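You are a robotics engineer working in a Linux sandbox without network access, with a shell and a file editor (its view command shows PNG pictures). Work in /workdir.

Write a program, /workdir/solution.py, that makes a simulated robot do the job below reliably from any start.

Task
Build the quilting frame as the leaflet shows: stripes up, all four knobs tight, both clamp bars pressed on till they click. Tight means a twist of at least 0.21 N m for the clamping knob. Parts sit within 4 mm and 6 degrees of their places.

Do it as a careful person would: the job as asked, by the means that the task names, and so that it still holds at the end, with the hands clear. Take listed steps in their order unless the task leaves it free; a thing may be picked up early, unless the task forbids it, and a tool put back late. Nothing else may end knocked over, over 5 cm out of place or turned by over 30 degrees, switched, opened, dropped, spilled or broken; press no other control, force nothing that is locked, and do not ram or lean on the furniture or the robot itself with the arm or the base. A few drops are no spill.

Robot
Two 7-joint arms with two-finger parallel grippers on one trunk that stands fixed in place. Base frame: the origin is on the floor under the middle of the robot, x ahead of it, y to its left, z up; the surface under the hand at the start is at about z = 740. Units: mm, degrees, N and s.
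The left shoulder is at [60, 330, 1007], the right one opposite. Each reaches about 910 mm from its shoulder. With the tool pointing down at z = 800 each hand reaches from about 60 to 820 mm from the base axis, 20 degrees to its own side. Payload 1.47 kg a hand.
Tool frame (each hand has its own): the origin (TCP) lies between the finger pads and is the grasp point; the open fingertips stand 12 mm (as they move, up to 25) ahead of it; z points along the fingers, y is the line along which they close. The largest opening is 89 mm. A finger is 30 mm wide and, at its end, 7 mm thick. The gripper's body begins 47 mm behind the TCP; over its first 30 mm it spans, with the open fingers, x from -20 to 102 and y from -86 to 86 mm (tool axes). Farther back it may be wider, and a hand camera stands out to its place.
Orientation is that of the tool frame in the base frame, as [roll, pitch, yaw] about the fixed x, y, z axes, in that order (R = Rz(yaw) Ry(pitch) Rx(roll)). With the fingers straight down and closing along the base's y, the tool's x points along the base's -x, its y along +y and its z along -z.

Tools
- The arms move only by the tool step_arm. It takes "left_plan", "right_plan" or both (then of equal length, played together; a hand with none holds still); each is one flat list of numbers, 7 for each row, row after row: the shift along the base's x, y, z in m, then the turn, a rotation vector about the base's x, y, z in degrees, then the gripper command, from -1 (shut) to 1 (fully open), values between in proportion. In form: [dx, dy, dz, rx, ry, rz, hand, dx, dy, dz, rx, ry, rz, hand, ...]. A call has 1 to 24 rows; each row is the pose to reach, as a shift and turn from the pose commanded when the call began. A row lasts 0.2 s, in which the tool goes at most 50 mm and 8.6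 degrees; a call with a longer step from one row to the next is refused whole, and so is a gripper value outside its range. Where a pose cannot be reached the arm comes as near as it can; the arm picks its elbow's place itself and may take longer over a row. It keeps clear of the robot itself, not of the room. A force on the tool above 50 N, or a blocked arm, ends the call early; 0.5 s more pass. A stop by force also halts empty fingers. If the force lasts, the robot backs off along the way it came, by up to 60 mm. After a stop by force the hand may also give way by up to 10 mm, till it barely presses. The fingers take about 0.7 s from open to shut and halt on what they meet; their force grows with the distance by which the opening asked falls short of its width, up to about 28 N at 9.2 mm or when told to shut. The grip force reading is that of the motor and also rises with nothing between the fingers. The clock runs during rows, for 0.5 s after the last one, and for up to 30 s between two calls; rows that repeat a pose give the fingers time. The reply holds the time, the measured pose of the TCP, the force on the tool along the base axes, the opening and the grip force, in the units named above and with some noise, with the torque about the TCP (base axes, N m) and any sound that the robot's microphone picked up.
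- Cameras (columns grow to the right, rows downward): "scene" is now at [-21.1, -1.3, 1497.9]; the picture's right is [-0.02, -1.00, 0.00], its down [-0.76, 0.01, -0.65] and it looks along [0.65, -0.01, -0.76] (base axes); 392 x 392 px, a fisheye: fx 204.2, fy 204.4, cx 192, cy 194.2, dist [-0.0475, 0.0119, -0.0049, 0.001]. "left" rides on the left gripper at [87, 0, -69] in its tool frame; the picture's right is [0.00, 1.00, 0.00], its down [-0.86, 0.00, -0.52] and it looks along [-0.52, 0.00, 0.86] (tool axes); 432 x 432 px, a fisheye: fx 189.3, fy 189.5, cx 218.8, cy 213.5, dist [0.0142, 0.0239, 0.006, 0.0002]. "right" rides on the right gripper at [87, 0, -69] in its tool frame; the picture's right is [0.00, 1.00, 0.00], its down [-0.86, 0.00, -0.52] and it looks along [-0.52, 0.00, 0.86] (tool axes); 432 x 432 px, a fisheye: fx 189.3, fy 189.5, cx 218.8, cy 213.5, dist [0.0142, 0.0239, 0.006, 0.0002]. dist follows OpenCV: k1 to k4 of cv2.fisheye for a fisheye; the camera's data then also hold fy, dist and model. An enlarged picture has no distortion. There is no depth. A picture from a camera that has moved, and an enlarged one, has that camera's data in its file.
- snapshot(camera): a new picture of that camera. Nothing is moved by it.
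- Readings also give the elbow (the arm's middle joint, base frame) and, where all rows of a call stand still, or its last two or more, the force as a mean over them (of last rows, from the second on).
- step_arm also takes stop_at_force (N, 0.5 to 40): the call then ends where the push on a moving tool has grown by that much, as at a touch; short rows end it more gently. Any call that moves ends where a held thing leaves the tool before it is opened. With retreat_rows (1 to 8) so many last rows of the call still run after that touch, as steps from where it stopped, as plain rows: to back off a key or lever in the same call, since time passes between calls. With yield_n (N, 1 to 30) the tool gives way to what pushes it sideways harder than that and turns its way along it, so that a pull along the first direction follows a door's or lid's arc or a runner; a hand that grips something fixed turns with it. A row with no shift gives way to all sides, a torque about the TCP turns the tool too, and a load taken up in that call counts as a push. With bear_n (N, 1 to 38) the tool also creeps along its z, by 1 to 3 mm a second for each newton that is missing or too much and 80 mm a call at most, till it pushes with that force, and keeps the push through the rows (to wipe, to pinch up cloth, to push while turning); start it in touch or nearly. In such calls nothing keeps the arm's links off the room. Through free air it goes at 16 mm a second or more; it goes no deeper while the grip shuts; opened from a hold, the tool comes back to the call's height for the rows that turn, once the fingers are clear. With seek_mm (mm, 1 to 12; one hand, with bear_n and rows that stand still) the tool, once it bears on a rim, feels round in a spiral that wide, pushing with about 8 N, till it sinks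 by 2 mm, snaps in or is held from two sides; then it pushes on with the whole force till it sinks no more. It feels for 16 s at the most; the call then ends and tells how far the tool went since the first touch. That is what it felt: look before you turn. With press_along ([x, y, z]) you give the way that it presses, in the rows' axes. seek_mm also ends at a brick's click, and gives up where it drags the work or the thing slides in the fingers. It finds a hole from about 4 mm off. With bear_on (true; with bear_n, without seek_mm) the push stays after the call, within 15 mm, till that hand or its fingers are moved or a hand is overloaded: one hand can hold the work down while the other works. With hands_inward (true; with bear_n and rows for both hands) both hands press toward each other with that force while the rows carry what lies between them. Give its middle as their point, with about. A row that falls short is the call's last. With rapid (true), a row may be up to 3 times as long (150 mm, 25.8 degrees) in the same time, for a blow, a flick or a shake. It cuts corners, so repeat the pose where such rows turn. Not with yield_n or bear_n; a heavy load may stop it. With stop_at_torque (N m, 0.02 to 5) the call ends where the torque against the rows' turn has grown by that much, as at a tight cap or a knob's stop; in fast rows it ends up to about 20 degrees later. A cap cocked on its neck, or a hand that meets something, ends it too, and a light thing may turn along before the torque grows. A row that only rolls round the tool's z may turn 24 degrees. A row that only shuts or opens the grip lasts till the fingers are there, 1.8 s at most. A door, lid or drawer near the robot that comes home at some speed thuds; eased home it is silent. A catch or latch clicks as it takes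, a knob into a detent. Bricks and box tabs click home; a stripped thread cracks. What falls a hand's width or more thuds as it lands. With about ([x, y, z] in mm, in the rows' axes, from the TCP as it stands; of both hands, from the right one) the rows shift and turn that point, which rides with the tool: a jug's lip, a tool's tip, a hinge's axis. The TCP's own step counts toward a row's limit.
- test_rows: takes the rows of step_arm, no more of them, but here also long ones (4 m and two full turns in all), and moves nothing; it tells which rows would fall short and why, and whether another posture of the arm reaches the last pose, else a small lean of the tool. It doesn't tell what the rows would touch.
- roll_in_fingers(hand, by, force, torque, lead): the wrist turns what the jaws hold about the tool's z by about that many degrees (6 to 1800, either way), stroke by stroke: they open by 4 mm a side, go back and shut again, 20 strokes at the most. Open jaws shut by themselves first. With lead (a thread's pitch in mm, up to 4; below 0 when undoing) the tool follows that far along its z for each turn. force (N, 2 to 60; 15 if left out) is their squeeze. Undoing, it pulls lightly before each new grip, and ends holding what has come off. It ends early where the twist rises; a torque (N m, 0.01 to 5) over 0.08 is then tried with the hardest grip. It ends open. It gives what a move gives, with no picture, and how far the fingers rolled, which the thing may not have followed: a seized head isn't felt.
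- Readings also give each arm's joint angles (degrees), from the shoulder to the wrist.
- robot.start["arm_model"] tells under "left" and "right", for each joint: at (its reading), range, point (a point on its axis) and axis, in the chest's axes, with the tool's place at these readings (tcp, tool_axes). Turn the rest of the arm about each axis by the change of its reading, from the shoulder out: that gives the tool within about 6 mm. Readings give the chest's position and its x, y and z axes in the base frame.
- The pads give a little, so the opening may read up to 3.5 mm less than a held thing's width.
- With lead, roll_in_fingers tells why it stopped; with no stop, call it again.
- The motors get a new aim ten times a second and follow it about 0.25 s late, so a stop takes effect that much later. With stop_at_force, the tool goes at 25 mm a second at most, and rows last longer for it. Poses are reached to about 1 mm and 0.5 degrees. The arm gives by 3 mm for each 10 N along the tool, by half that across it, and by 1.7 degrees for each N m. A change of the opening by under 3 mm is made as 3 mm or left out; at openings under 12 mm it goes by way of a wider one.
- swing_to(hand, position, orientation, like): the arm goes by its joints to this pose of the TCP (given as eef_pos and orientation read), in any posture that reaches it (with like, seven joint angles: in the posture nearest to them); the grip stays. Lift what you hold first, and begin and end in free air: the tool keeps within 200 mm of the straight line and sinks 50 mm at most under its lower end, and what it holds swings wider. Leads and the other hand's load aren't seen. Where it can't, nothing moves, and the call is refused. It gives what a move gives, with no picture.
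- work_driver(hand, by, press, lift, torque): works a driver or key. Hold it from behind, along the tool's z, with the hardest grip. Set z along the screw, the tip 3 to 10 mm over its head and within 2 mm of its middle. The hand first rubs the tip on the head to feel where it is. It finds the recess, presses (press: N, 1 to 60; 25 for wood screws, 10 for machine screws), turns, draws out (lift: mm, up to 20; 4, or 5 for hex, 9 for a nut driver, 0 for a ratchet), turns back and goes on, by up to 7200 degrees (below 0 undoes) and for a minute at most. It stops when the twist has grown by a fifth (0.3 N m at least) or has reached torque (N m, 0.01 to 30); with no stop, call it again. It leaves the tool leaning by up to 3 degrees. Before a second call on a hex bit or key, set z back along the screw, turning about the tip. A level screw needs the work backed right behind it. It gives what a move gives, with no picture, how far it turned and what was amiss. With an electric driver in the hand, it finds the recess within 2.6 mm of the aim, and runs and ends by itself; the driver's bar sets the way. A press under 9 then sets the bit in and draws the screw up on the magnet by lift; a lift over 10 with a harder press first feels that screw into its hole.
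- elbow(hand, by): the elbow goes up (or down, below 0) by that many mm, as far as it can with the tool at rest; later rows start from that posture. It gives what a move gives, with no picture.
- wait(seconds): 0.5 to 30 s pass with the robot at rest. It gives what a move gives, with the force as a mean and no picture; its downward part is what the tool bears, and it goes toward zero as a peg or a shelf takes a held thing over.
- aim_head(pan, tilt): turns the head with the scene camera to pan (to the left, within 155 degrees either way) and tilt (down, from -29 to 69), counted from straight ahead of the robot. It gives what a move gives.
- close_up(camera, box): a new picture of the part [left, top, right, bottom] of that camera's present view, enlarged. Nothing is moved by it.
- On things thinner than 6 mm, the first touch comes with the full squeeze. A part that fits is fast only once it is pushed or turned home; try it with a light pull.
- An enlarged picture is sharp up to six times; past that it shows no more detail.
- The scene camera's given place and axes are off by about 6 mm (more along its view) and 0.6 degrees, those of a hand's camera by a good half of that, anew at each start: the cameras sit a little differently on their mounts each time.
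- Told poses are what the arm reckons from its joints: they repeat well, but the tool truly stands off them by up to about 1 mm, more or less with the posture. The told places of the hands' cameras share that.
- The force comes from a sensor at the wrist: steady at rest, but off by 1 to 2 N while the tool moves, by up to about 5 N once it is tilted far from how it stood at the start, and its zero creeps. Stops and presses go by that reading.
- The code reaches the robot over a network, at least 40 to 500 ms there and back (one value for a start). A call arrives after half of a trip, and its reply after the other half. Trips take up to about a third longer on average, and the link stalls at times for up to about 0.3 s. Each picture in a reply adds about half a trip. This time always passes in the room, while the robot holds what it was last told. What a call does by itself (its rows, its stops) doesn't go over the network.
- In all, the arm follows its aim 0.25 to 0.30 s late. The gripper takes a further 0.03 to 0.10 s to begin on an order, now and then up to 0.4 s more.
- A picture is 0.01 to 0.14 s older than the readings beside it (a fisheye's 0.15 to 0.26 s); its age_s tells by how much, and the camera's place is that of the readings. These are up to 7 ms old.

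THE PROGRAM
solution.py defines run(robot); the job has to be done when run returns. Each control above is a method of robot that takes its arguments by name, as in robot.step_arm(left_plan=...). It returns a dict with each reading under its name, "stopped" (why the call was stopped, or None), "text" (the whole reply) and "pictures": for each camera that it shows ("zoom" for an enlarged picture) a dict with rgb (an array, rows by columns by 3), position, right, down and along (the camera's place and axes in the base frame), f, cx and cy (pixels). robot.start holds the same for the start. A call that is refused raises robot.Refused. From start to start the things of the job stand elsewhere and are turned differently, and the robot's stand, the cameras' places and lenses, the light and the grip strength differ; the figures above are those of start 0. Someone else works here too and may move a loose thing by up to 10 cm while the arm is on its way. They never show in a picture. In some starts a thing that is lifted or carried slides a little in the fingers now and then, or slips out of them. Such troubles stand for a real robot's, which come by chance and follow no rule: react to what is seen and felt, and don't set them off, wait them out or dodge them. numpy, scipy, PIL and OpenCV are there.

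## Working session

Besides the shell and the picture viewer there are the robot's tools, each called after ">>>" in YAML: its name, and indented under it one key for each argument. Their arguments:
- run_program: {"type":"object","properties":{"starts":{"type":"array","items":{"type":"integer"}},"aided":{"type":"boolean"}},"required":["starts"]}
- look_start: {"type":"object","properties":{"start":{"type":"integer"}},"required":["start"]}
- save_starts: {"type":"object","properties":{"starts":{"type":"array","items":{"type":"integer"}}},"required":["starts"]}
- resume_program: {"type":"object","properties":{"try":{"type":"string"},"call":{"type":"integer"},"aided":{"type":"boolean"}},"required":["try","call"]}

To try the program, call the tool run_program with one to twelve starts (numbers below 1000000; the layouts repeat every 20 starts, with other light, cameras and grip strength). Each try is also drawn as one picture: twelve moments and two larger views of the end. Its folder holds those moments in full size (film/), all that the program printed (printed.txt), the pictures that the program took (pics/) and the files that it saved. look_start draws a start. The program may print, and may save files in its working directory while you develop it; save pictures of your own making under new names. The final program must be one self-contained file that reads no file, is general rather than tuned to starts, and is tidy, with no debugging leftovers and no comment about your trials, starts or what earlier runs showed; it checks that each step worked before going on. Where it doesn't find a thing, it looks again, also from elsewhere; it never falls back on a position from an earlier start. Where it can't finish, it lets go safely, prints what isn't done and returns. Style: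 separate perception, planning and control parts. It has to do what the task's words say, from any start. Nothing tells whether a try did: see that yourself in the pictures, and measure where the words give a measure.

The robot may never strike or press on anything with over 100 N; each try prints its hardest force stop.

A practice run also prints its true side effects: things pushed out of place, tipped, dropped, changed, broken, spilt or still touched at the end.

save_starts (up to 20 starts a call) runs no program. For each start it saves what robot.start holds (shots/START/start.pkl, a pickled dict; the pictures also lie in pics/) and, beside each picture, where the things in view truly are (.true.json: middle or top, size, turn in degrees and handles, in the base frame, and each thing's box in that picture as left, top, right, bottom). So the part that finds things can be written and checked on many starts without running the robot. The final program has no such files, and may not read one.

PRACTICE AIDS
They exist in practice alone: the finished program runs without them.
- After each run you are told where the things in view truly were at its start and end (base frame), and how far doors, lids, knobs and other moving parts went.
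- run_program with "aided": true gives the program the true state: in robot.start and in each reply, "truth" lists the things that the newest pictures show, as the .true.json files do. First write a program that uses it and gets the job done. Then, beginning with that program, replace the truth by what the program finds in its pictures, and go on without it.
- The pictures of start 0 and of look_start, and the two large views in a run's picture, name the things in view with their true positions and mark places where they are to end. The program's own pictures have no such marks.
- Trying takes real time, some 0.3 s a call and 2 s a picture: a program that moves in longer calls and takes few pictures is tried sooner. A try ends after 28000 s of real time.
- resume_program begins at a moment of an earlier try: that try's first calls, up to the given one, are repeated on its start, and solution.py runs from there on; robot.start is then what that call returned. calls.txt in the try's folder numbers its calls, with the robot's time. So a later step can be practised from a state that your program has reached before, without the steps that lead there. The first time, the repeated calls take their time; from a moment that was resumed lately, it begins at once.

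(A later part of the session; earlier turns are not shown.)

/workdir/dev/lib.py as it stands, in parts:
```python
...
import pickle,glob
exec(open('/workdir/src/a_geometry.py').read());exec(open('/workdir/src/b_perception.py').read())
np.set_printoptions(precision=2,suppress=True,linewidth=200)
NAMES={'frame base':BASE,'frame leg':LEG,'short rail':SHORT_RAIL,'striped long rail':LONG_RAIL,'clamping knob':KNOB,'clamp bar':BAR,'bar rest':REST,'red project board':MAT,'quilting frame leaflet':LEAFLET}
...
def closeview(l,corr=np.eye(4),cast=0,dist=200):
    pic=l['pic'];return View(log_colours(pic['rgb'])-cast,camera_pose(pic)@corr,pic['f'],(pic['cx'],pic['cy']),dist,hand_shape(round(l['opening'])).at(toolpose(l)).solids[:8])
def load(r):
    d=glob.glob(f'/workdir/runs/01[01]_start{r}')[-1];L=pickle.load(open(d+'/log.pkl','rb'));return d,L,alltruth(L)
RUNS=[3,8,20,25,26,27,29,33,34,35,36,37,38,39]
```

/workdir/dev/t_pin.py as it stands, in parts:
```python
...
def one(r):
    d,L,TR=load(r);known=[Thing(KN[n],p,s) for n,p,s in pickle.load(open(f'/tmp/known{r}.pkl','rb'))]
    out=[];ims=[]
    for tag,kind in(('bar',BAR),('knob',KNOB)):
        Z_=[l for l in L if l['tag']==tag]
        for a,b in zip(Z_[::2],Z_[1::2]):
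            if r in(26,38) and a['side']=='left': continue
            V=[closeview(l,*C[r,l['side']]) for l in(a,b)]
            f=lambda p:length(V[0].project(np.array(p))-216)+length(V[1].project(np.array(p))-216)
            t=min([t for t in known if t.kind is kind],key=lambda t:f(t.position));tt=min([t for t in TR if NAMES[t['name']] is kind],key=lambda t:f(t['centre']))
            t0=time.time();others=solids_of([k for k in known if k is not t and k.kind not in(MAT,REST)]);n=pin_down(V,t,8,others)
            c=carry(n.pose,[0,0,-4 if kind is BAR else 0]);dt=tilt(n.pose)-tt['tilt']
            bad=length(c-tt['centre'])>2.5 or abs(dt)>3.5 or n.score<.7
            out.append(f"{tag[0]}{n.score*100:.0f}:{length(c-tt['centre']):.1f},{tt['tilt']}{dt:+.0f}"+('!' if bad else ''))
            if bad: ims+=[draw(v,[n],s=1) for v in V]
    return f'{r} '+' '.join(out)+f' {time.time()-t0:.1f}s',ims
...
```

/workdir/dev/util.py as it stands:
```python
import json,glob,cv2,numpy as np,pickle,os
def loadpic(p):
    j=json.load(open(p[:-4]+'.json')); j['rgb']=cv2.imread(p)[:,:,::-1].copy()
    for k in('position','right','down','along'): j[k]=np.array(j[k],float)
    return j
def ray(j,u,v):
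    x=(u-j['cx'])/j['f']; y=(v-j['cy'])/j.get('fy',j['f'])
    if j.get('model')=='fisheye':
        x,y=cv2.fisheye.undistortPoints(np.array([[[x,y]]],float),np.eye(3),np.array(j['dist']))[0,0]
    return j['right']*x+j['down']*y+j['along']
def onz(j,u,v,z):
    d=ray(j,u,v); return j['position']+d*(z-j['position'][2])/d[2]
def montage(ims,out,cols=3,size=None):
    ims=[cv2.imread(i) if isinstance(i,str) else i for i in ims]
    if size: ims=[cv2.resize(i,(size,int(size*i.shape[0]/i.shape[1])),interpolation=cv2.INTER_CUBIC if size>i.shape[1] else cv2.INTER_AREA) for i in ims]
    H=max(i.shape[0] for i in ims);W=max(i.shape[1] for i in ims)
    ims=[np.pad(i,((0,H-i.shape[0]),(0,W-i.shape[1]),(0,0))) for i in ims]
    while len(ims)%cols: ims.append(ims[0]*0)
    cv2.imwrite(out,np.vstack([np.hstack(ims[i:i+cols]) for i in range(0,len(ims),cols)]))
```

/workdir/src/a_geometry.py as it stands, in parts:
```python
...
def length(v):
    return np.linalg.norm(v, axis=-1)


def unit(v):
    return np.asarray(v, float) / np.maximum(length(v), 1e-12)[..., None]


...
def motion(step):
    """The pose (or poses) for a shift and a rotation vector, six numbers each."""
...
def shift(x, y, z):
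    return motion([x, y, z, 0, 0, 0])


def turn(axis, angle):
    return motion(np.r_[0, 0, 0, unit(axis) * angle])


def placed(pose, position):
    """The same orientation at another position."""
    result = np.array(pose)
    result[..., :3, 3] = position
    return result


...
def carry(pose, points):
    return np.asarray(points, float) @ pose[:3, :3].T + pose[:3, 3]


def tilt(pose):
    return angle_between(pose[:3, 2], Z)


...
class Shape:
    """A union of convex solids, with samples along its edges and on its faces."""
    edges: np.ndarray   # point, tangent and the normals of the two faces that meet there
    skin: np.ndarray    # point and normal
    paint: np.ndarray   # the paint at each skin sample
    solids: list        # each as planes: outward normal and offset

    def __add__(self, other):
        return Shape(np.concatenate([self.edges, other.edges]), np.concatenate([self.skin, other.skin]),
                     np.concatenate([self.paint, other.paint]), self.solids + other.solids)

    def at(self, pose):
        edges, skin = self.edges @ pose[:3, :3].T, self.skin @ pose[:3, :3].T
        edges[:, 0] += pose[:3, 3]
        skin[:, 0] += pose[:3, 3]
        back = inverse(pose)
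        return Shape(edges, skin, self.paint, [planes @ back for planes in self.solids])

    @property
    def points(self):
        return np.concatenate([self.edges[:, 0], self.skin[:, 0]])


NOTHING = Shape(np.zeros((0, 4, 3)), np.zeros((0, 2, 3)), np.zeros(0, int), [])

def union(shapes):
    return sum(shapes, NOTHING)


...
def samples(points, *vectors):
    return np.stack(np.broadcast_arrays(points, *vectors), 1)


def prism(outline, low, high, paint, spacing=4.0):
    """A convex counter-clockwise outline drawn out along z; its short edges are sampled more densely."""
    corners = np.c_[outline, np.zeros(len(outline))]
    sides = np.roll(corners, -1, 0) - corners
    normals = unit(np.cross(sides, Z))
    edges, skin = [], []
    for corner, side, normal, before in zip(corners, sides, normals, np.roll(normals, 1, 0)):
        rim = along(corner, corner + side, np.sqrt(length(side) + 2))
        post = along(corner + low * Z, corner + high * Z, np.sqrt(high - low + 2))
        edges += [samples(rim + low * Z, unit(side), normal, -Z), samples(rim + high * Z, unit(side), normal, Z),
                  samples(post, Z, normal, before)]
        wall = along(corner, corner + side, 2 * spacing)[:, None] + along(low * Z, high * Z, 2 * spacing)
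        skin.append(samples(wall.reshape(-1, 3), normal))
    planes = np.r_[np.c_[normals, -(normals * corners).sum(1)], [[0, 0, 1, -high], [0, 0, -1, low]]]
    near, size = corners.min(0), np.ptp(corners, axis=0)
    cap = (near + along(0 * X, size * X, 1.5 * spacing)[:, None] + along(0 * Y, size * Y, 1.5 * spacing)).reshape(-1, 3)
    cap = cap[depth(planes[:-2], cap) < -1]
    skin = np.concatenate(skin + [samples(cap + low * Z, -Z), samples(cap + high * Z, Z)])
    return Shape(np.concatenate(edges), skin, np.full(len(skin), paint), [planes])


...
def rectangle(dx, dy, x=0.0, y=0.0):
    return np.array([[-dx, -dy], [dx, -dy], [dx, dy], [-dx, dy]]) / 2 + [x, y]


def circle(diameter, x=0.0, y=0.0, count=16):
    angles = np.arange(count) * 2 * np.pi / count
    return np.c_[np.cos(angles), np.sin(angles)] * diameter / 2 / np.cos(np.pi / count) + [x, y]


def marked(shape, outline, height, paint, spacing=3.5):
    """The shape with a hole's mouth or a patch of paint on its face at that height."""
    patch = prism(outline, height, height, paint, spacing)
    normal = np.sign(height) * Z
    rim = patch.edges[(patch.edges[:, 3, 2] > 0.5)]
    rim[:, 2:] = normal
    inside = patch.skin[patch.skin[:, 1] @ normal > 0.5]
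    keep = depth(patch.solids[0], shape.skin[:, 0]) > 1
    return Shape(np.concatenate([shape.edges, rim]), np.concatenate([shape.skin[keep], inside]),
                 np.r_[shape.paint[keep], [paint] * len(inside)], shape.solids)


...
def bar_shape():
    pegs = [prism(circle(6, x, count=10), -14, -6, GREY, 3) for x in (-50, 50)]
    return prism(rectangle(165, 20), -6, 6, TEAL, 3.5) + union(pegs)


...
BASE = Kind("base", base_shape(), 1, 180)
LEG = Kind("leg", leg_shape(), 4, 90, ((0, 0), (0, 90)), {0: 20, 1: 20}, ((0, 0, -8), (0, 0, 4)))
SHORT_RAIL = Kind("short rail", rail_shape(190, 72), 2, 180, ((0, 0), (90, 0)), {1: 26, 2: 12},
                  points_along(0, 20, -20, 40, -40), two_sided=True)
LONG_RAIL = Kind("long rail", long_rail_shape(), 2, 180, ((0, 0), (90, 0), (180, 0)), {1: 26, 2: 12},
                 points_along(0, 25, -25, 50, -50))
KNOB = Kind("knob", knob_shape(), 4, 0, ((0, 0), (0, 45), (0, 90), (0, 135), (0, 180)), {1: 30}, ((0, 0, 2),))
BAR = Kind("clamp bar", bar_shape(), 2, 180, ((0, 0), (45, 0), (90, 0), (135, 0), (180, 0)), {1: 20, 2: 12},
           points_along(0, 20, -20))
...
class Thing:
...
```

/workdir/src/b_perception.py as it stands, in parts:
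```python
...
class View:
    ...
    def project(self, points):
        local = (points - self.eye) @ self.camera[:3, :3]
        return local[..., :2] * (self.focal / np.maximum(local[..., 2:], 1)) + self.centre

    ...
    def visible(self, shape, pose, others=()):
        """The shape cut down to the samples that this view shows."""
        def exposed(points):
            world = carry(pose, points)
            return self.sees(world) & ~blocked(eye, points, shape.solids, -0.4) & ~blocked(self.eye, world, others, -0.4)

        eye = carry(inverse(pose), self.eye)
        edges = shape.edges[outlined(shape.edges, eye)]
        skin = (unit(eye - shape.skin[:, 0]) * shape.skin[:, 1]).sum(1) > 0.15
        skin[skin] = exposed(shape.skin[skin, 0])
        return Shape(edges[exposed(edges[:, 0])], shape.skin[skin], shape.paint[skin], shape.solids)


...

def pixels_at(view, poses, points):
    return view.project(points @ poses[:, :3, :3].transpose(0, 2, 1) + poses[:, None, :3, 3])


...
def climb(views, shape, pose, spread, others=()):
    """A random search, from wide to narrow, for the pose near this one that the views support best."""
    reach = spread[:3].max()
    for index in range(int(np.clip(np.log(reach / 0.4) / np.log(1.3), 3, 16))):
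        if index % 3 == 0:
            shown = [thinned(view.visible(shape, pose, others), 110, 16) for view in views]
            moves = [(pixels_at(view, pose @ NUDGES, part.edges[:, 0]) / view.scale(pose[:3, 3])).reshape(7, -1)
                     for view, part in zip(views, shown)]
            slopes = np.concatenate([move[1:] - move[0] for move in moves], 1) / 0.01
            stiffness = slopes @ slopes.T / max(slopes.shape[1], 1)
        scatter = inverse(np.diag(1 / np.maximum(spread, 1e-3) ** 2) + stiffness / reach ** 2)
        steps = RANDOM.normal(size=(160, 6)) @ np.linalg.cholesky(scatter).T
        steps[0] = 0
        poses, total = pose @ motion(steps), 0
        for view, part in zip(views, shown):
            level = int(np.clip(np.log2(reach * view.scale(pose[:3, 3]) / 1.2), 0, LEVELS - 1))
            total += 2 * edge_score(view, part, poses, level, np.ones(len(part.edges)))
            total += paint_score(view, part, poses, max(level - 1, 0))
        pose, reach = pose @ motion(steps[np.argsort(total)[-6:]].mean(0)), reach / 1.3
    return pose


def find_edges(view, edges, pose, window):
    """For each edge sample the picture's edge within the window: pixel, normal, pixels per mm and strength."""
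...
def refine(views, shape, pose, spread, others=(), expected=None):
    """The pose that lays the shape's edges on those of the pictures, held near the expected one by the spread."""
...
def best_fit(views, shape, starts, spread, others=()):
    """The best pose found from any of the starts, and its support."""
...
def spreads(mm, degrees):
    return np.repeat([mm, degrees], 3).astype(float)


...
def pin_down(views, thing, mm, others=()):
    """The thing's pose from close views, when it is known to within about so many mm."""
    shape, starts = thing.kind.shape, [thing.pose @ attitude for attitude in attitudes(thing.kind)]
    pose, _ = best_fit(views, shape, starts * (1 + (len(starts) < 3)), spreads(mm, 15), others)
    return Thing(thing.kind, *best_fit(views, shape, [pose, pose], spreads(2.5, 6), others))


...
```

View /workdir/m0.png

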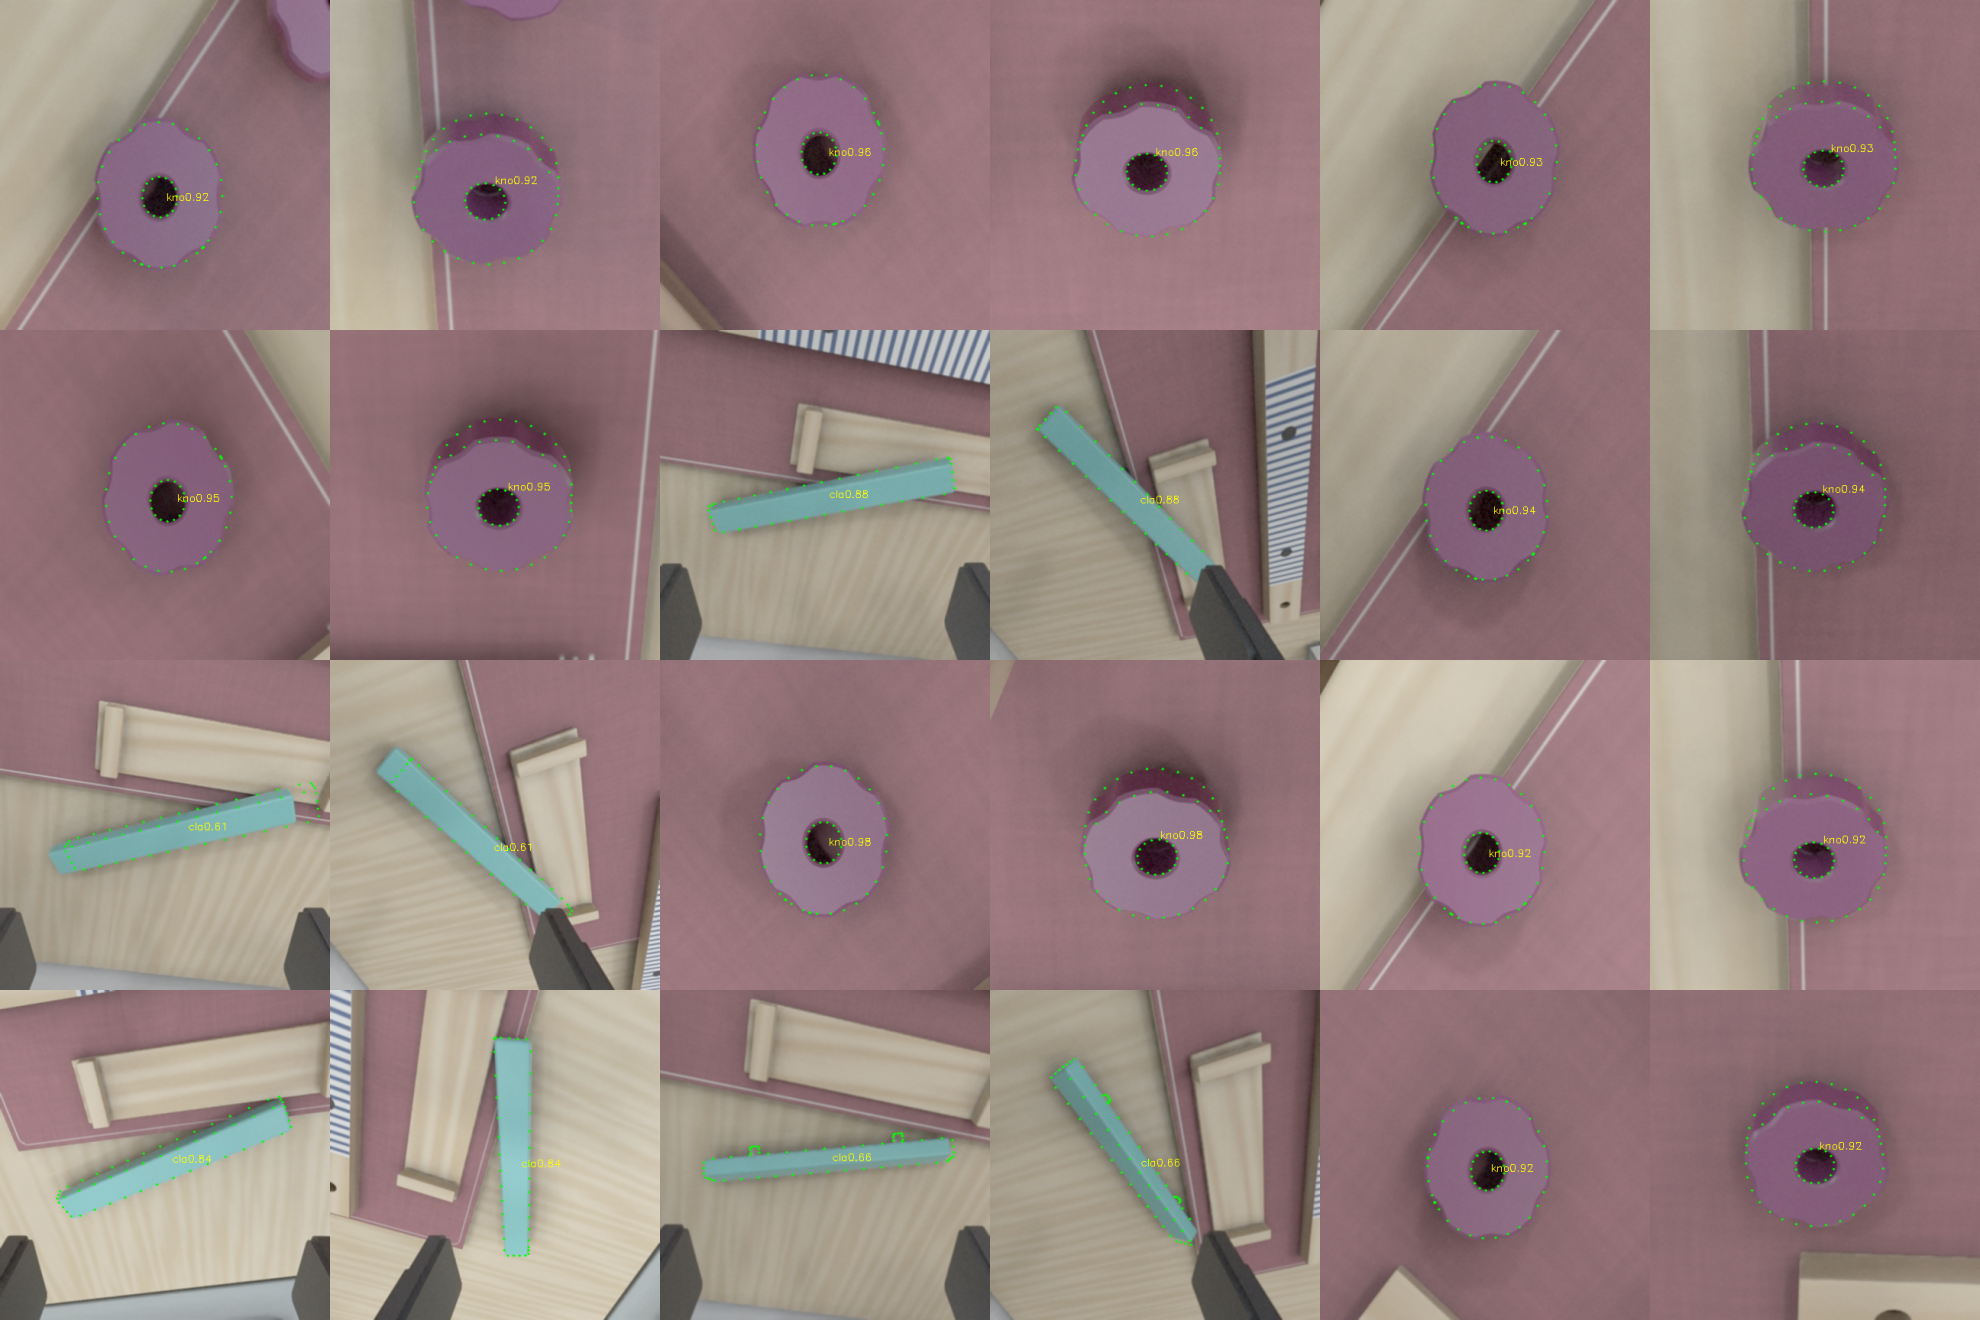

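```bash
cd /workdir/src && python3 - <<'E'
s=open('a_geometry.py').read()
s=s.replace('''    edges: np.ndarray   # point, tangent and the normals of the two faces that meet there
''','''    edges: np.ndarray   # point, tangent, the normals of the two faces that meet there, and the way to
    #                     the middle of the edge's rounding
''')
s=s.replace("np.zeros((0, 4, 3))","np.zeros((0, 5, 3))")
s=s.replace("def prism(outline, low, high, paint, spacing=4.0):","def prism(outline, low, high, paint, spacing=4.0, rounding=0.0):")
s=s.replace('''        edges += [samples(rim + low * Z, unit(side), normal, -Z), samples(rim + high * Z, unit(side), normal, Z),
                  samples(post, Z, normal, before)]
''','''        edges += [samples(rim + low * Z, unit(side), normal, -Z, rounding * (Z - normal)),
                  samples(rim + high * Z, unit(side), normal, Z, -rounding * (Z + normal)),
                  samples(post, Z, normal, before, -rounding * (normal + before) * (normal @ before < 0.5))]
''')
s=s.replace("rim[:, 2:] = normal","rim[:, 2:4] = normal")
s=s.replace('''def marked(shape, outline, height, paint, spacing=3.5):
    """The shape with a hole's mouth or a patch of paint on its face at that height."""''','''def marked(shape, outline, height, paint, spacing=3.5, sunk=0.0):
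    """The shape with a hole's mouth or a patch of paint on its face at that height."""''')
open('a_geometry.py','w').write(s.replace(", spacing=3.5, sunk=0.0",", spacing=3.5"))
s=open('b_perception.py').read()
s=s.replace('''        return Shape(edges[exposed(edges[:, 0])], shape.skin[skin]''','''        return Shape(rounded(edges[exposed(edges[:, 0])], eye), shape.skin[skin]''')
s=s.replace('''def pixels_at(''','''def rounded(edges, eye):
    """The edge samples moved to where their rounding shows them from the eye."""
    point, tangent, first, second, inward = edges.transpose(1, 0, 2)
    outward, aside = unit(first + second), unit(np.cross(eye - point, tangent))
    aside *= np.sign((aside * outward).sum(1, keepdims=True))
    crease = ((eye - point) * first).sum(1) * ((eye - point) * second).sum(1) > 0
    point = point + inward + length(inward)[:, None] / np.sqrt(2) * np.where(crease[:, None], outward, aside)
    return np.stack([point, tangent, first, second, 0 * inward], 1)


def pixels_at(''')
s=s.replace('''        steps[0] = 0
''','''        steps[:41] = np.outer(np.linspace(-4, 4, 41), spread * [1, 0, 0, 0, 0, 0])
''').replace("size=(160, 6)","size=(190, 6)")
s=s.replace('''        pose, reach = pose @ motion(steps[np.argsort(total)[-6:]].mean(0)), reach / 1.3''','''        slide = steps[np.argmax(total[:41] - 1e-3 * abs(np.arange(-20, 21)))]
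        step = steps[41 + np.argsort(total[41:])[-6:]].mean(0)
        pose, reach = pose @ motion(slide if abs(slide[0]) > 2 * reach else step), reach / 1.3''')
open('b_perception.py','w').write(s)
E
cd ../dev && cat > t_dim.py <<'E'
from lib import *
C=pickle.load(open('cal.pkl','rb'));KN={k.name:k for k in NAMES.values()}
which=sys.argv[1];kind={'bar':BAR,'knob':KNOB}[which];D=[]
for r in RUNS:
    d,L,TR=load(r);known=[Thing(KN[n],p,s) for n,p,s in pickle.load(open(f'/tmp/known{r}.pkl','rb'))]
    Z_=[l for l in L if l['tag']==which]
    for a,b in zip(Z_[::2],Z_[1::2]):
        if r in(26,38) and a['side']=='left': continue
        V=[closeview(l,*C[r,l['side']]) for l in(a,b)]
        f=lambda p:length(V[0].project(np.array(p))-216)+length(V[1].project(np.array(p))-216)
        t=min([t for t in known if t.kind is kind],key=lambda t:f(t.position));tt=min([t for t in TR if NAMES[t['name']] is kind],key=lambda t:f(t['centre']))
        n=pin_down(V,t,8)
        for v in V: v.maps=v.maps[:1]
        D.append((V,n.pose,tt))
def shape(p):
    if which=='bar':
        return prism(rectangle(p[0],p[1]),-p[2]/2,p[2]/2,TEAL,3.5,p[3])+union([prism(circle(p[4],x,count=10),-p[5],-6,GREY,3,p[6]) for x in(-50,50)])
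    s=prism(circle(p[0],count=28),-p[1],8.5,PURPLE,3,p[2])+prism(circle(p[3],count=24),-8.5,-p[1],PURPLE,4,p[2])
    s=marked(marked(s,circle(p[4]),8.5,DARK),circle(p[4]),-8.5,DARK)
    m=(s.edges[:,2]*s.edges[:,3]).sum(1)>.9999;s.edges[m,4]=0;s.edges[m,0,2]*=1-p[5]/8.5*0;return s
p=np.array({'bar':[165,20,12,1.5,6,14,.5],'knob':[29.6,3,1.0,19.5,8.2,0]}[which],float)
def ev(p,show=False):
    S=shape(p);tot=[];err=[]
    for V,P,tt in D:
        Q=refine(V,S,P,spreads(3,10));e=[]
        for v in V:
            ed=v.visible(S,Q).edges;f,n,sc,st=find_edges(v,ed,Q,.7);e+=list(st*np.exp(-.5*(length(f-v.project(carry(Q,ed[:,0])))/sc/.3)**2))
        tot.append(np.mean(e));err.append((tilt(Q)-tt['tilt'],carry(Q,[0,0,-4*(which=='bar')])[2]-tt['centre'][2]))
    if show: print(np.round(np.array(err).T,1))
    return np.mean(tot)
best=ev(p,True)
for it in range(2):
    for i in range(len(p)-(which=='knob')):
        for dlt in(.3,-.3):
            while True:
                q=p.copy();q[i]+=dlt/(1+it);s=ev(q)
                if s<=best or q[i]<0: break
                p,best=q,s
    print(p,best)
ev(p,True)
E
export OMP_NUM_THREADS=1 OPENBLAS_NUM_THREADS=1; python3 t_dim.py bar > /tmp/a.txt & python3 t_dim.py knob; wait; cat /tmp/a.txt
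```

```text
[[ 2.   5.2  4.3  3.2  5.8 -0.5  0.9  4.2  1.5  5.6  2.8  4.2 -0.7 -0.7  4.7  2.9  3.8  4.5  2.9  3.2  3.6  4.3 -2.9 -0.1]
 [ 0.2  1.5  0.8  1.9  0.1  1.1  1.8  1.2  1.5  1.1  0.2  1.1  0.9  2.5  0.8  0.5  1.2  1.3  0.8  2.6  2.3  0.1  0.9  2.9]]
[29.6  3.3  1.  19.5  8.2  0. ] 0.6798690093972605
[29.6   3.15  0.85 19.5   8.2   0.  ] 0.6813429006181607
[[ 2.   5.9  4.2  2.7  6.1 -0.7  1.1  4.   1.4  5.6  2.7  4.2 -1.  -0.1  5.6  3.5  3.8  5.1  2.7  2.5  3.5  4.  -2.6 -2.2]
 [ 0.2  1.6  0.8  2.   0.1  1.1  1.8  1.1  1.6  1.   0.5  1.   0.6  2.4  0.8  0.8  1.3  1.3  0.7  2.5  2.5  0.2  0.9  2.9]]
[[ 0.6 -3.8  1.4 -2.1  1.1  0.1  1.8 -0.1 12.  -1.  -0.2  0.4  2.4  0.8 18.8 -7.2  0.8 -2.8  2.6 -2.9  2.7  1.   3.7  1.   1.9 -3.3]
 [ 0.8 -0.4  0.3  0.7  0.9  0.9  1.3  0.9  1.9  0.2 -0.8  0.8  3.1  1.2  8.7 -2.2 -0.4  0.   0.2  0.6  1.6 -4.4  1.8  0.8  0.4  0.3]]
[163.8  19.7  12.    1.5   4.5  14.    0.5] 0.6947204914410647
[163.95  19.85  11.85   1.5    4.5   14.15   0.95] 0.6995429003491472
[[ 0.4 -3.9  1.3 -0.7  0.8 -0.1  1.6 -0.9 11.9  0.2  0.1  0.4  1.7  0.8 17.7 -7.6  0.6 -2.2  2.4 -1.6  3.1 -2.6  3.6  1.6  2.  -3.6]
 [ 1.2 -0.1  1.2  1.3  1.2  1.3  2.   1.2  2.5  0.8 -0.3  1.3  2.7  1.6  9.3 -2.2 -0.4  0.6  0.7  1.3  1.6 -3.5  2.2  1.   0.9  0.2]]
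```

```bash
cd /workdir/dev && python3 - <<'E'
s=open('t_dim.py').read()
s=s.replace("s.edges[m,4]=0;s.edges[m,0,2]*=1-p[5]/8.5*0;return s","s.edges[m,4]=0;s.edges[m,0,2]*=1-p[5]/8.5;s.solids=[prism(circle(p[0],count=28),-p[1],8.5-p[5],PURPLE).solids[0],s.solids[1]];return s")
s=s.replace("19.5,8.2,0]","19.5,8.2,.6]").replace("len(p)-(which=='knob')","len(p)")
s=s.replace("Q=refine(V,S,P,spreads(3,10))","Q=refine(V,S,P,spreads(3,10)) if show or tt['tilt'] else refine(V,S,placed(np.eye(4),P[:3,3]),spreads(3,0))")
open('t_dim2.py','w').write(s)
E
export OMP_NUM_THREADS=1 OPENBLAS_NUM_THREADS=1; python3 t_dim2.py knob &
cd ../src; python3 - <<'E'
s=open('a_geometry.py').read()
s=s.replace("prism(circle(6, x, count=10), -14, -6, GREY, 3)","prism(circle(5, x, count=10), -14, -6, GREY, 3, 0.8)").replace("prism(rectangle(165, 20), -6, 6, TEAL, 3.5)","prism(rectangle(164.5, 20), -6, 6, TEAL, 3.5, 1.5)")
open('a_geometry.py','w').write(s)
s=open('../dev/t_pin.py').read()
s=s.replace("(('bar',BAR),('knob',KNOB))","(('bar',BAR),)").replace("n.score<.7","n.score<.6").replace("6,330","4,480")
open('../dev/t_pin.py','w').write(s)
E
cd ../dev; python3 t_pin.py; wait
```

```text
3 b93:1.4,7+1 b86:1.6,90-4! 1.5s
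8 b98:1.9,5+1 b90:2.0,180-1 0.7s
20 b92:1.1,11+1 b95:1.5,12+0 0.8s
25 b95:2.5,7+2! b89:1.4,93-3 1.6s
26 b93:2.5,7+2! 0.7s
27 b90:0.8,93+0 b100:1.1,5+0 0.7s
29 b97:1.0,0+0 b76:2.9,45+2! 0.7s
33 b99:1.6,9+1 b71:3.8,5-1! 0.7s
34 b86:2.2,32-7! b78:1.2,9+1 1.5s
35 b84:0.9,102-3 b94:0.8,9+2 1.4s
36 b75:0.9,90-2 b93:1.9,0+3 0.7s
37 b98:0.6,7+1 b99:2.1,0+4! 0.7s
38 b96:2.2,1+1 0.7s
39 b96:1.3,0+2 b78:0.8,18-3 0.7s
[[ 1.6  5.8  4.3  1.9  4.5 -0.5  1.6  5.1  1.9  3.6  1.6  3.6  0.3 -0.2  5.2  1.5  3.3  2.7  2.3  3.6  3.3  4.4 -1.3  1.1]
 [ 0.6  2.   1.3  2.5  0.4  1.1  1.5  1.8  1.9  1.6  0.7  1.5  1.6  2.3  1.2  1.3  1.6  1.8  1.1  2.9  2.9  0.5  1.1  3.2]]
[29.6  3.3  0.7 19.5  8.5  0.6] 0.6913309510334145
[29.75  3.3   0.7  19.5   8.5   0.45] 0.6970988367734693
[[ 1.9  3.   3.6  1.4  6.1 -1.   2.4  2.   0.8  2.2  0.2  2.3  0.7  1.1  6.   3.   2.3  2.5  1.1  2.9  2.4  3.5 -0.9  1.5]
 [ 0.5  2.2  1.   2.4  0.2  1.   1.6  1.6  1.7  1.6  0.3  1.9  0.9  2.3  0.9  1.   1.3  2.2  0.8  3.   2.8  0.   1.   2.8]]
```

View /workdir/m0.png

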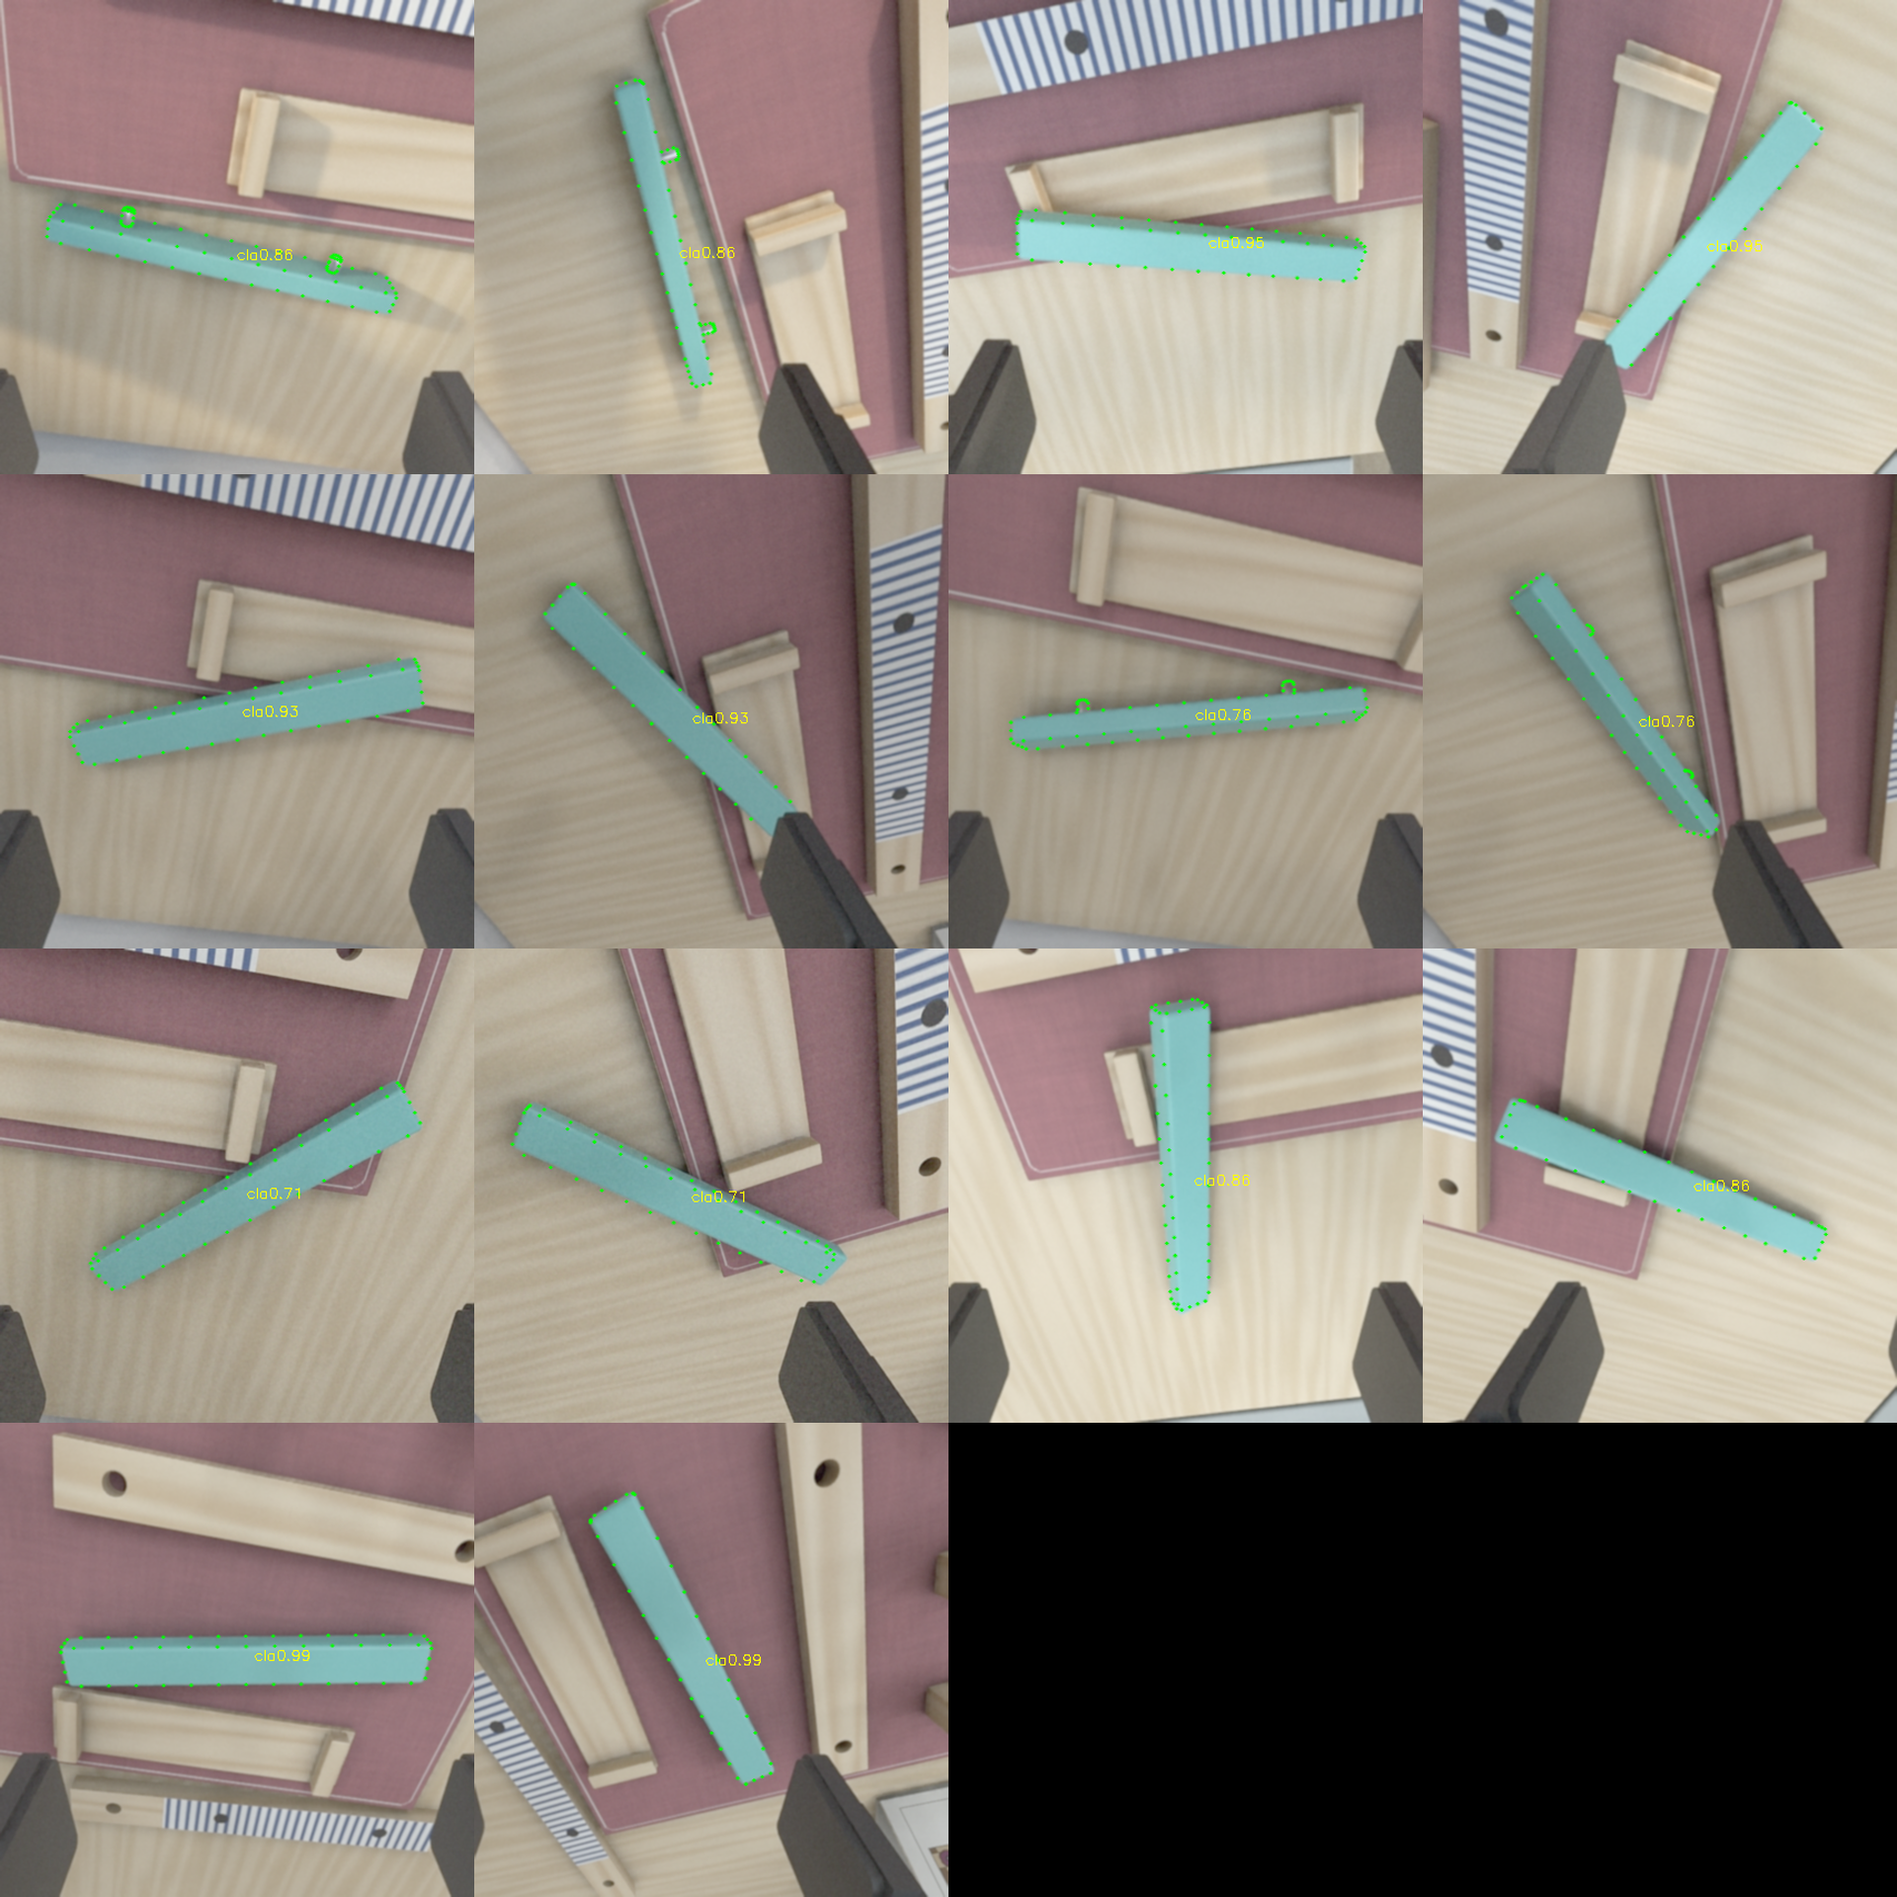

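```bash
cd /workdir/dev && cat > t_dim3.py <<'E'
from lib import *
C=pickle.load(open('cal.pkl','rb'));which=sys.argv[1];D=[]
if which=='base':
  for r in RUNS[:8]:
    d,L,TR=load(r);b=[t for t in TR if t['name']=='frame base'][0]
    for l in L:
        if l['tag']=='cal':
            v=closeview(l,*C[r,l['side']],300);P,s=best_fit([v],BASE.shape,[shift(*b['centre'])@turn(Z,b['yaw']+90)],spreads(2,.5));v.maps=v.maps[:1];D.append(([v],P,759))
else:
  kind={'leg':LEG,'short':SHORT_RAIL,'long':LONG_RAIL}[which]
  for run in ('003','004','005','006','007'):
    for l in pickle.load(open(glob.glob(f'/workdir/runs/{run}*')[0]+'/log.pkl','rb')):
        if 'box' not in l or not l.get('truth'): continue
        l.setdefault('opening',89)
        v=closeview(l,*C[20,l['side']]) if 0 else closeview(l)
        for t in l['truth']:
            if NAMES.get(t['name']) is kind:
                P,s=best_fit([v],kind.shape,[shift(*t['centre'])@turn(Z,t['yaw'])]*3,spreads(4,.7))
                if s>.7 and len(v.visible(kind.shape,P).edges)>40: D.append(([v],P,t['centre'][2]))
  for r in RUNS:
    d,L,TR=load(r)
    for l in L:
        if l['tag']=='bar' and which!='leg':
            v=closeview(l,*C[r,l['side']])
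            for t in l['truth']:
                if NAMES.get(t['name']) is kind:
                    P,s=best_fit([v],kind.shape,[shift(*t['centre'])@turn(Z,t['yaw'])]*2,spreads(2,.7))
                    if s>.7 and len(v.visible(kind.shape,P).edges)>60: v.maps=v.maps[:1];D.append(([v],P,t['centre'][2]))
print(which,len(D))
def shape(p):
    if which=='base':
        s=prism(rectangle(190,280),-11,11,BROWN,10,p[0])
        for x,y in itertools.product((-72,72),(-115,115)): s=marked(s,rectangle(p[1],p[1],x,y),11,DARK,2.5)
        return s
    if which=='leg': return prism(rectangle(20,20),-54,p[0],WOOD,4,p[1])+prism(circle(p[2]),21,p[3],GREY,4,p[4])
    size,hole=(190,72) if which=='short' else(280,115)
    s=prism(rectangle(size,26),-6,6,WOOD,5,p[0])
    for x,h in itertools.product((-hole,hole),(-6,6)): s=marked(s,circle(p[1],x),h,DARK)
    if which=='long': s=marked(marked(marked(s,rectangle(p[2],p[3]),6,STRIPES,6),circle(p[4],-50),6,DARK),circle(p[4],50),6,DARK)
    return s
p=np.array({'base':[.6,21],'leg':[21,.6,8,55,.6],'short':[.6,9.3],'long':[.6,9.3,170,25.9,8]}[which],float)
def ev(p,show=False):
    S=shape(p);tot=[];err=[]
    for V,P,z in D:
        Q=refine(V,S,P,spreads(3,3));e=[]
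        for v in V:
            ed=v.visible(S,Q).edges;f,n,sc,st=find_edges(v,ed,Q,.7);e+=list(st*np.exp(-.5*(length(f-v.project(carry(Q,ed[:,0])))/sc/.3)**2))
        tot.append(np.mean(e));err.append(Q[2,3]-z)
    if show: print(which,'z',np.median(err),np.std(err))
    return np.mean(tot)
best=ev(p,True)
for it in range(2):
    for i in range(len(p)):
        for dlt in(.3,-.3):
            while True:
                q=p.copy();q[i]+=dlt/(1+it);s=ev(q)
                if s<=best or q[i]<0: break
                p,best=q,s
print(which,p,best)
ev(p,True)
E
export OMP_NUM_THREADS=1 OPENBLAS_NUM_THREADS=1; (python3 t_dim3.py base; python3 t_dim3.py leg) > /tmp/a.txt & python3 t_dim3.py short;python3 t_dim3.py long; wait; cat /tmp/a.txt
```

```text
base 64
base z 0.4582539113205826 0.8191712092488846
base [ 0.15 19.95] 0.6625285199339657
base z 0.2653837718716545 0.6335751163871741
leg 8
leg z -0.8780578690115703 2.7457593202609503
leg [20.85  0.9   7.85 56.05  0.3 ] 0.8156632409039593
leg z -0.4873158659281671 2.6880529839731024Traceback (most recent call last):
  File "/workdir/dev/t_dim3.py", line 27, in <module>
    P,s=best_fit([v],kind.shape,[shift(*t['centre'])@turn(Z,t['yaw'])]*2,spreads(2,.7))
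        ~~~~~~~~^^^^^^^^^^^^^^^^^^^^^^^^^^^^^^^^^^^^^^^^^^^^^^^^^^^^^^^^^^^^^^^^^^^^^^^
  File "<string>", line 288, in best_fit
  File "<string>", line 216, in climb
  File "<string>", line 188, in edge_score
  File "<string>", line 132, in evidence
IndexError: list index out of range
Traceback (most recent call last):
  File "/workdir/dev/t_dim3.py", line 27, in <module>
    P,s=best_fit([v],kind.shape,[shift(*t['centre'])@turn(Z,t['yaw'])]*2,spreads(2,.7))
        ~~~~~~~~^^^^^^^^^^^^^^^^^^^^^^^^^^^^^^^^^^^^^^^^^^^^^^^^^^^^^^^^^^^^^^^^^^^^^^^
  File "<string>", line 288, in best_fit
  File "<string>", line 216, in climb
  File "<string>", line 188, in edge_score
  File "<string>", line 132, in evidence
IndexError: list index out of range
```

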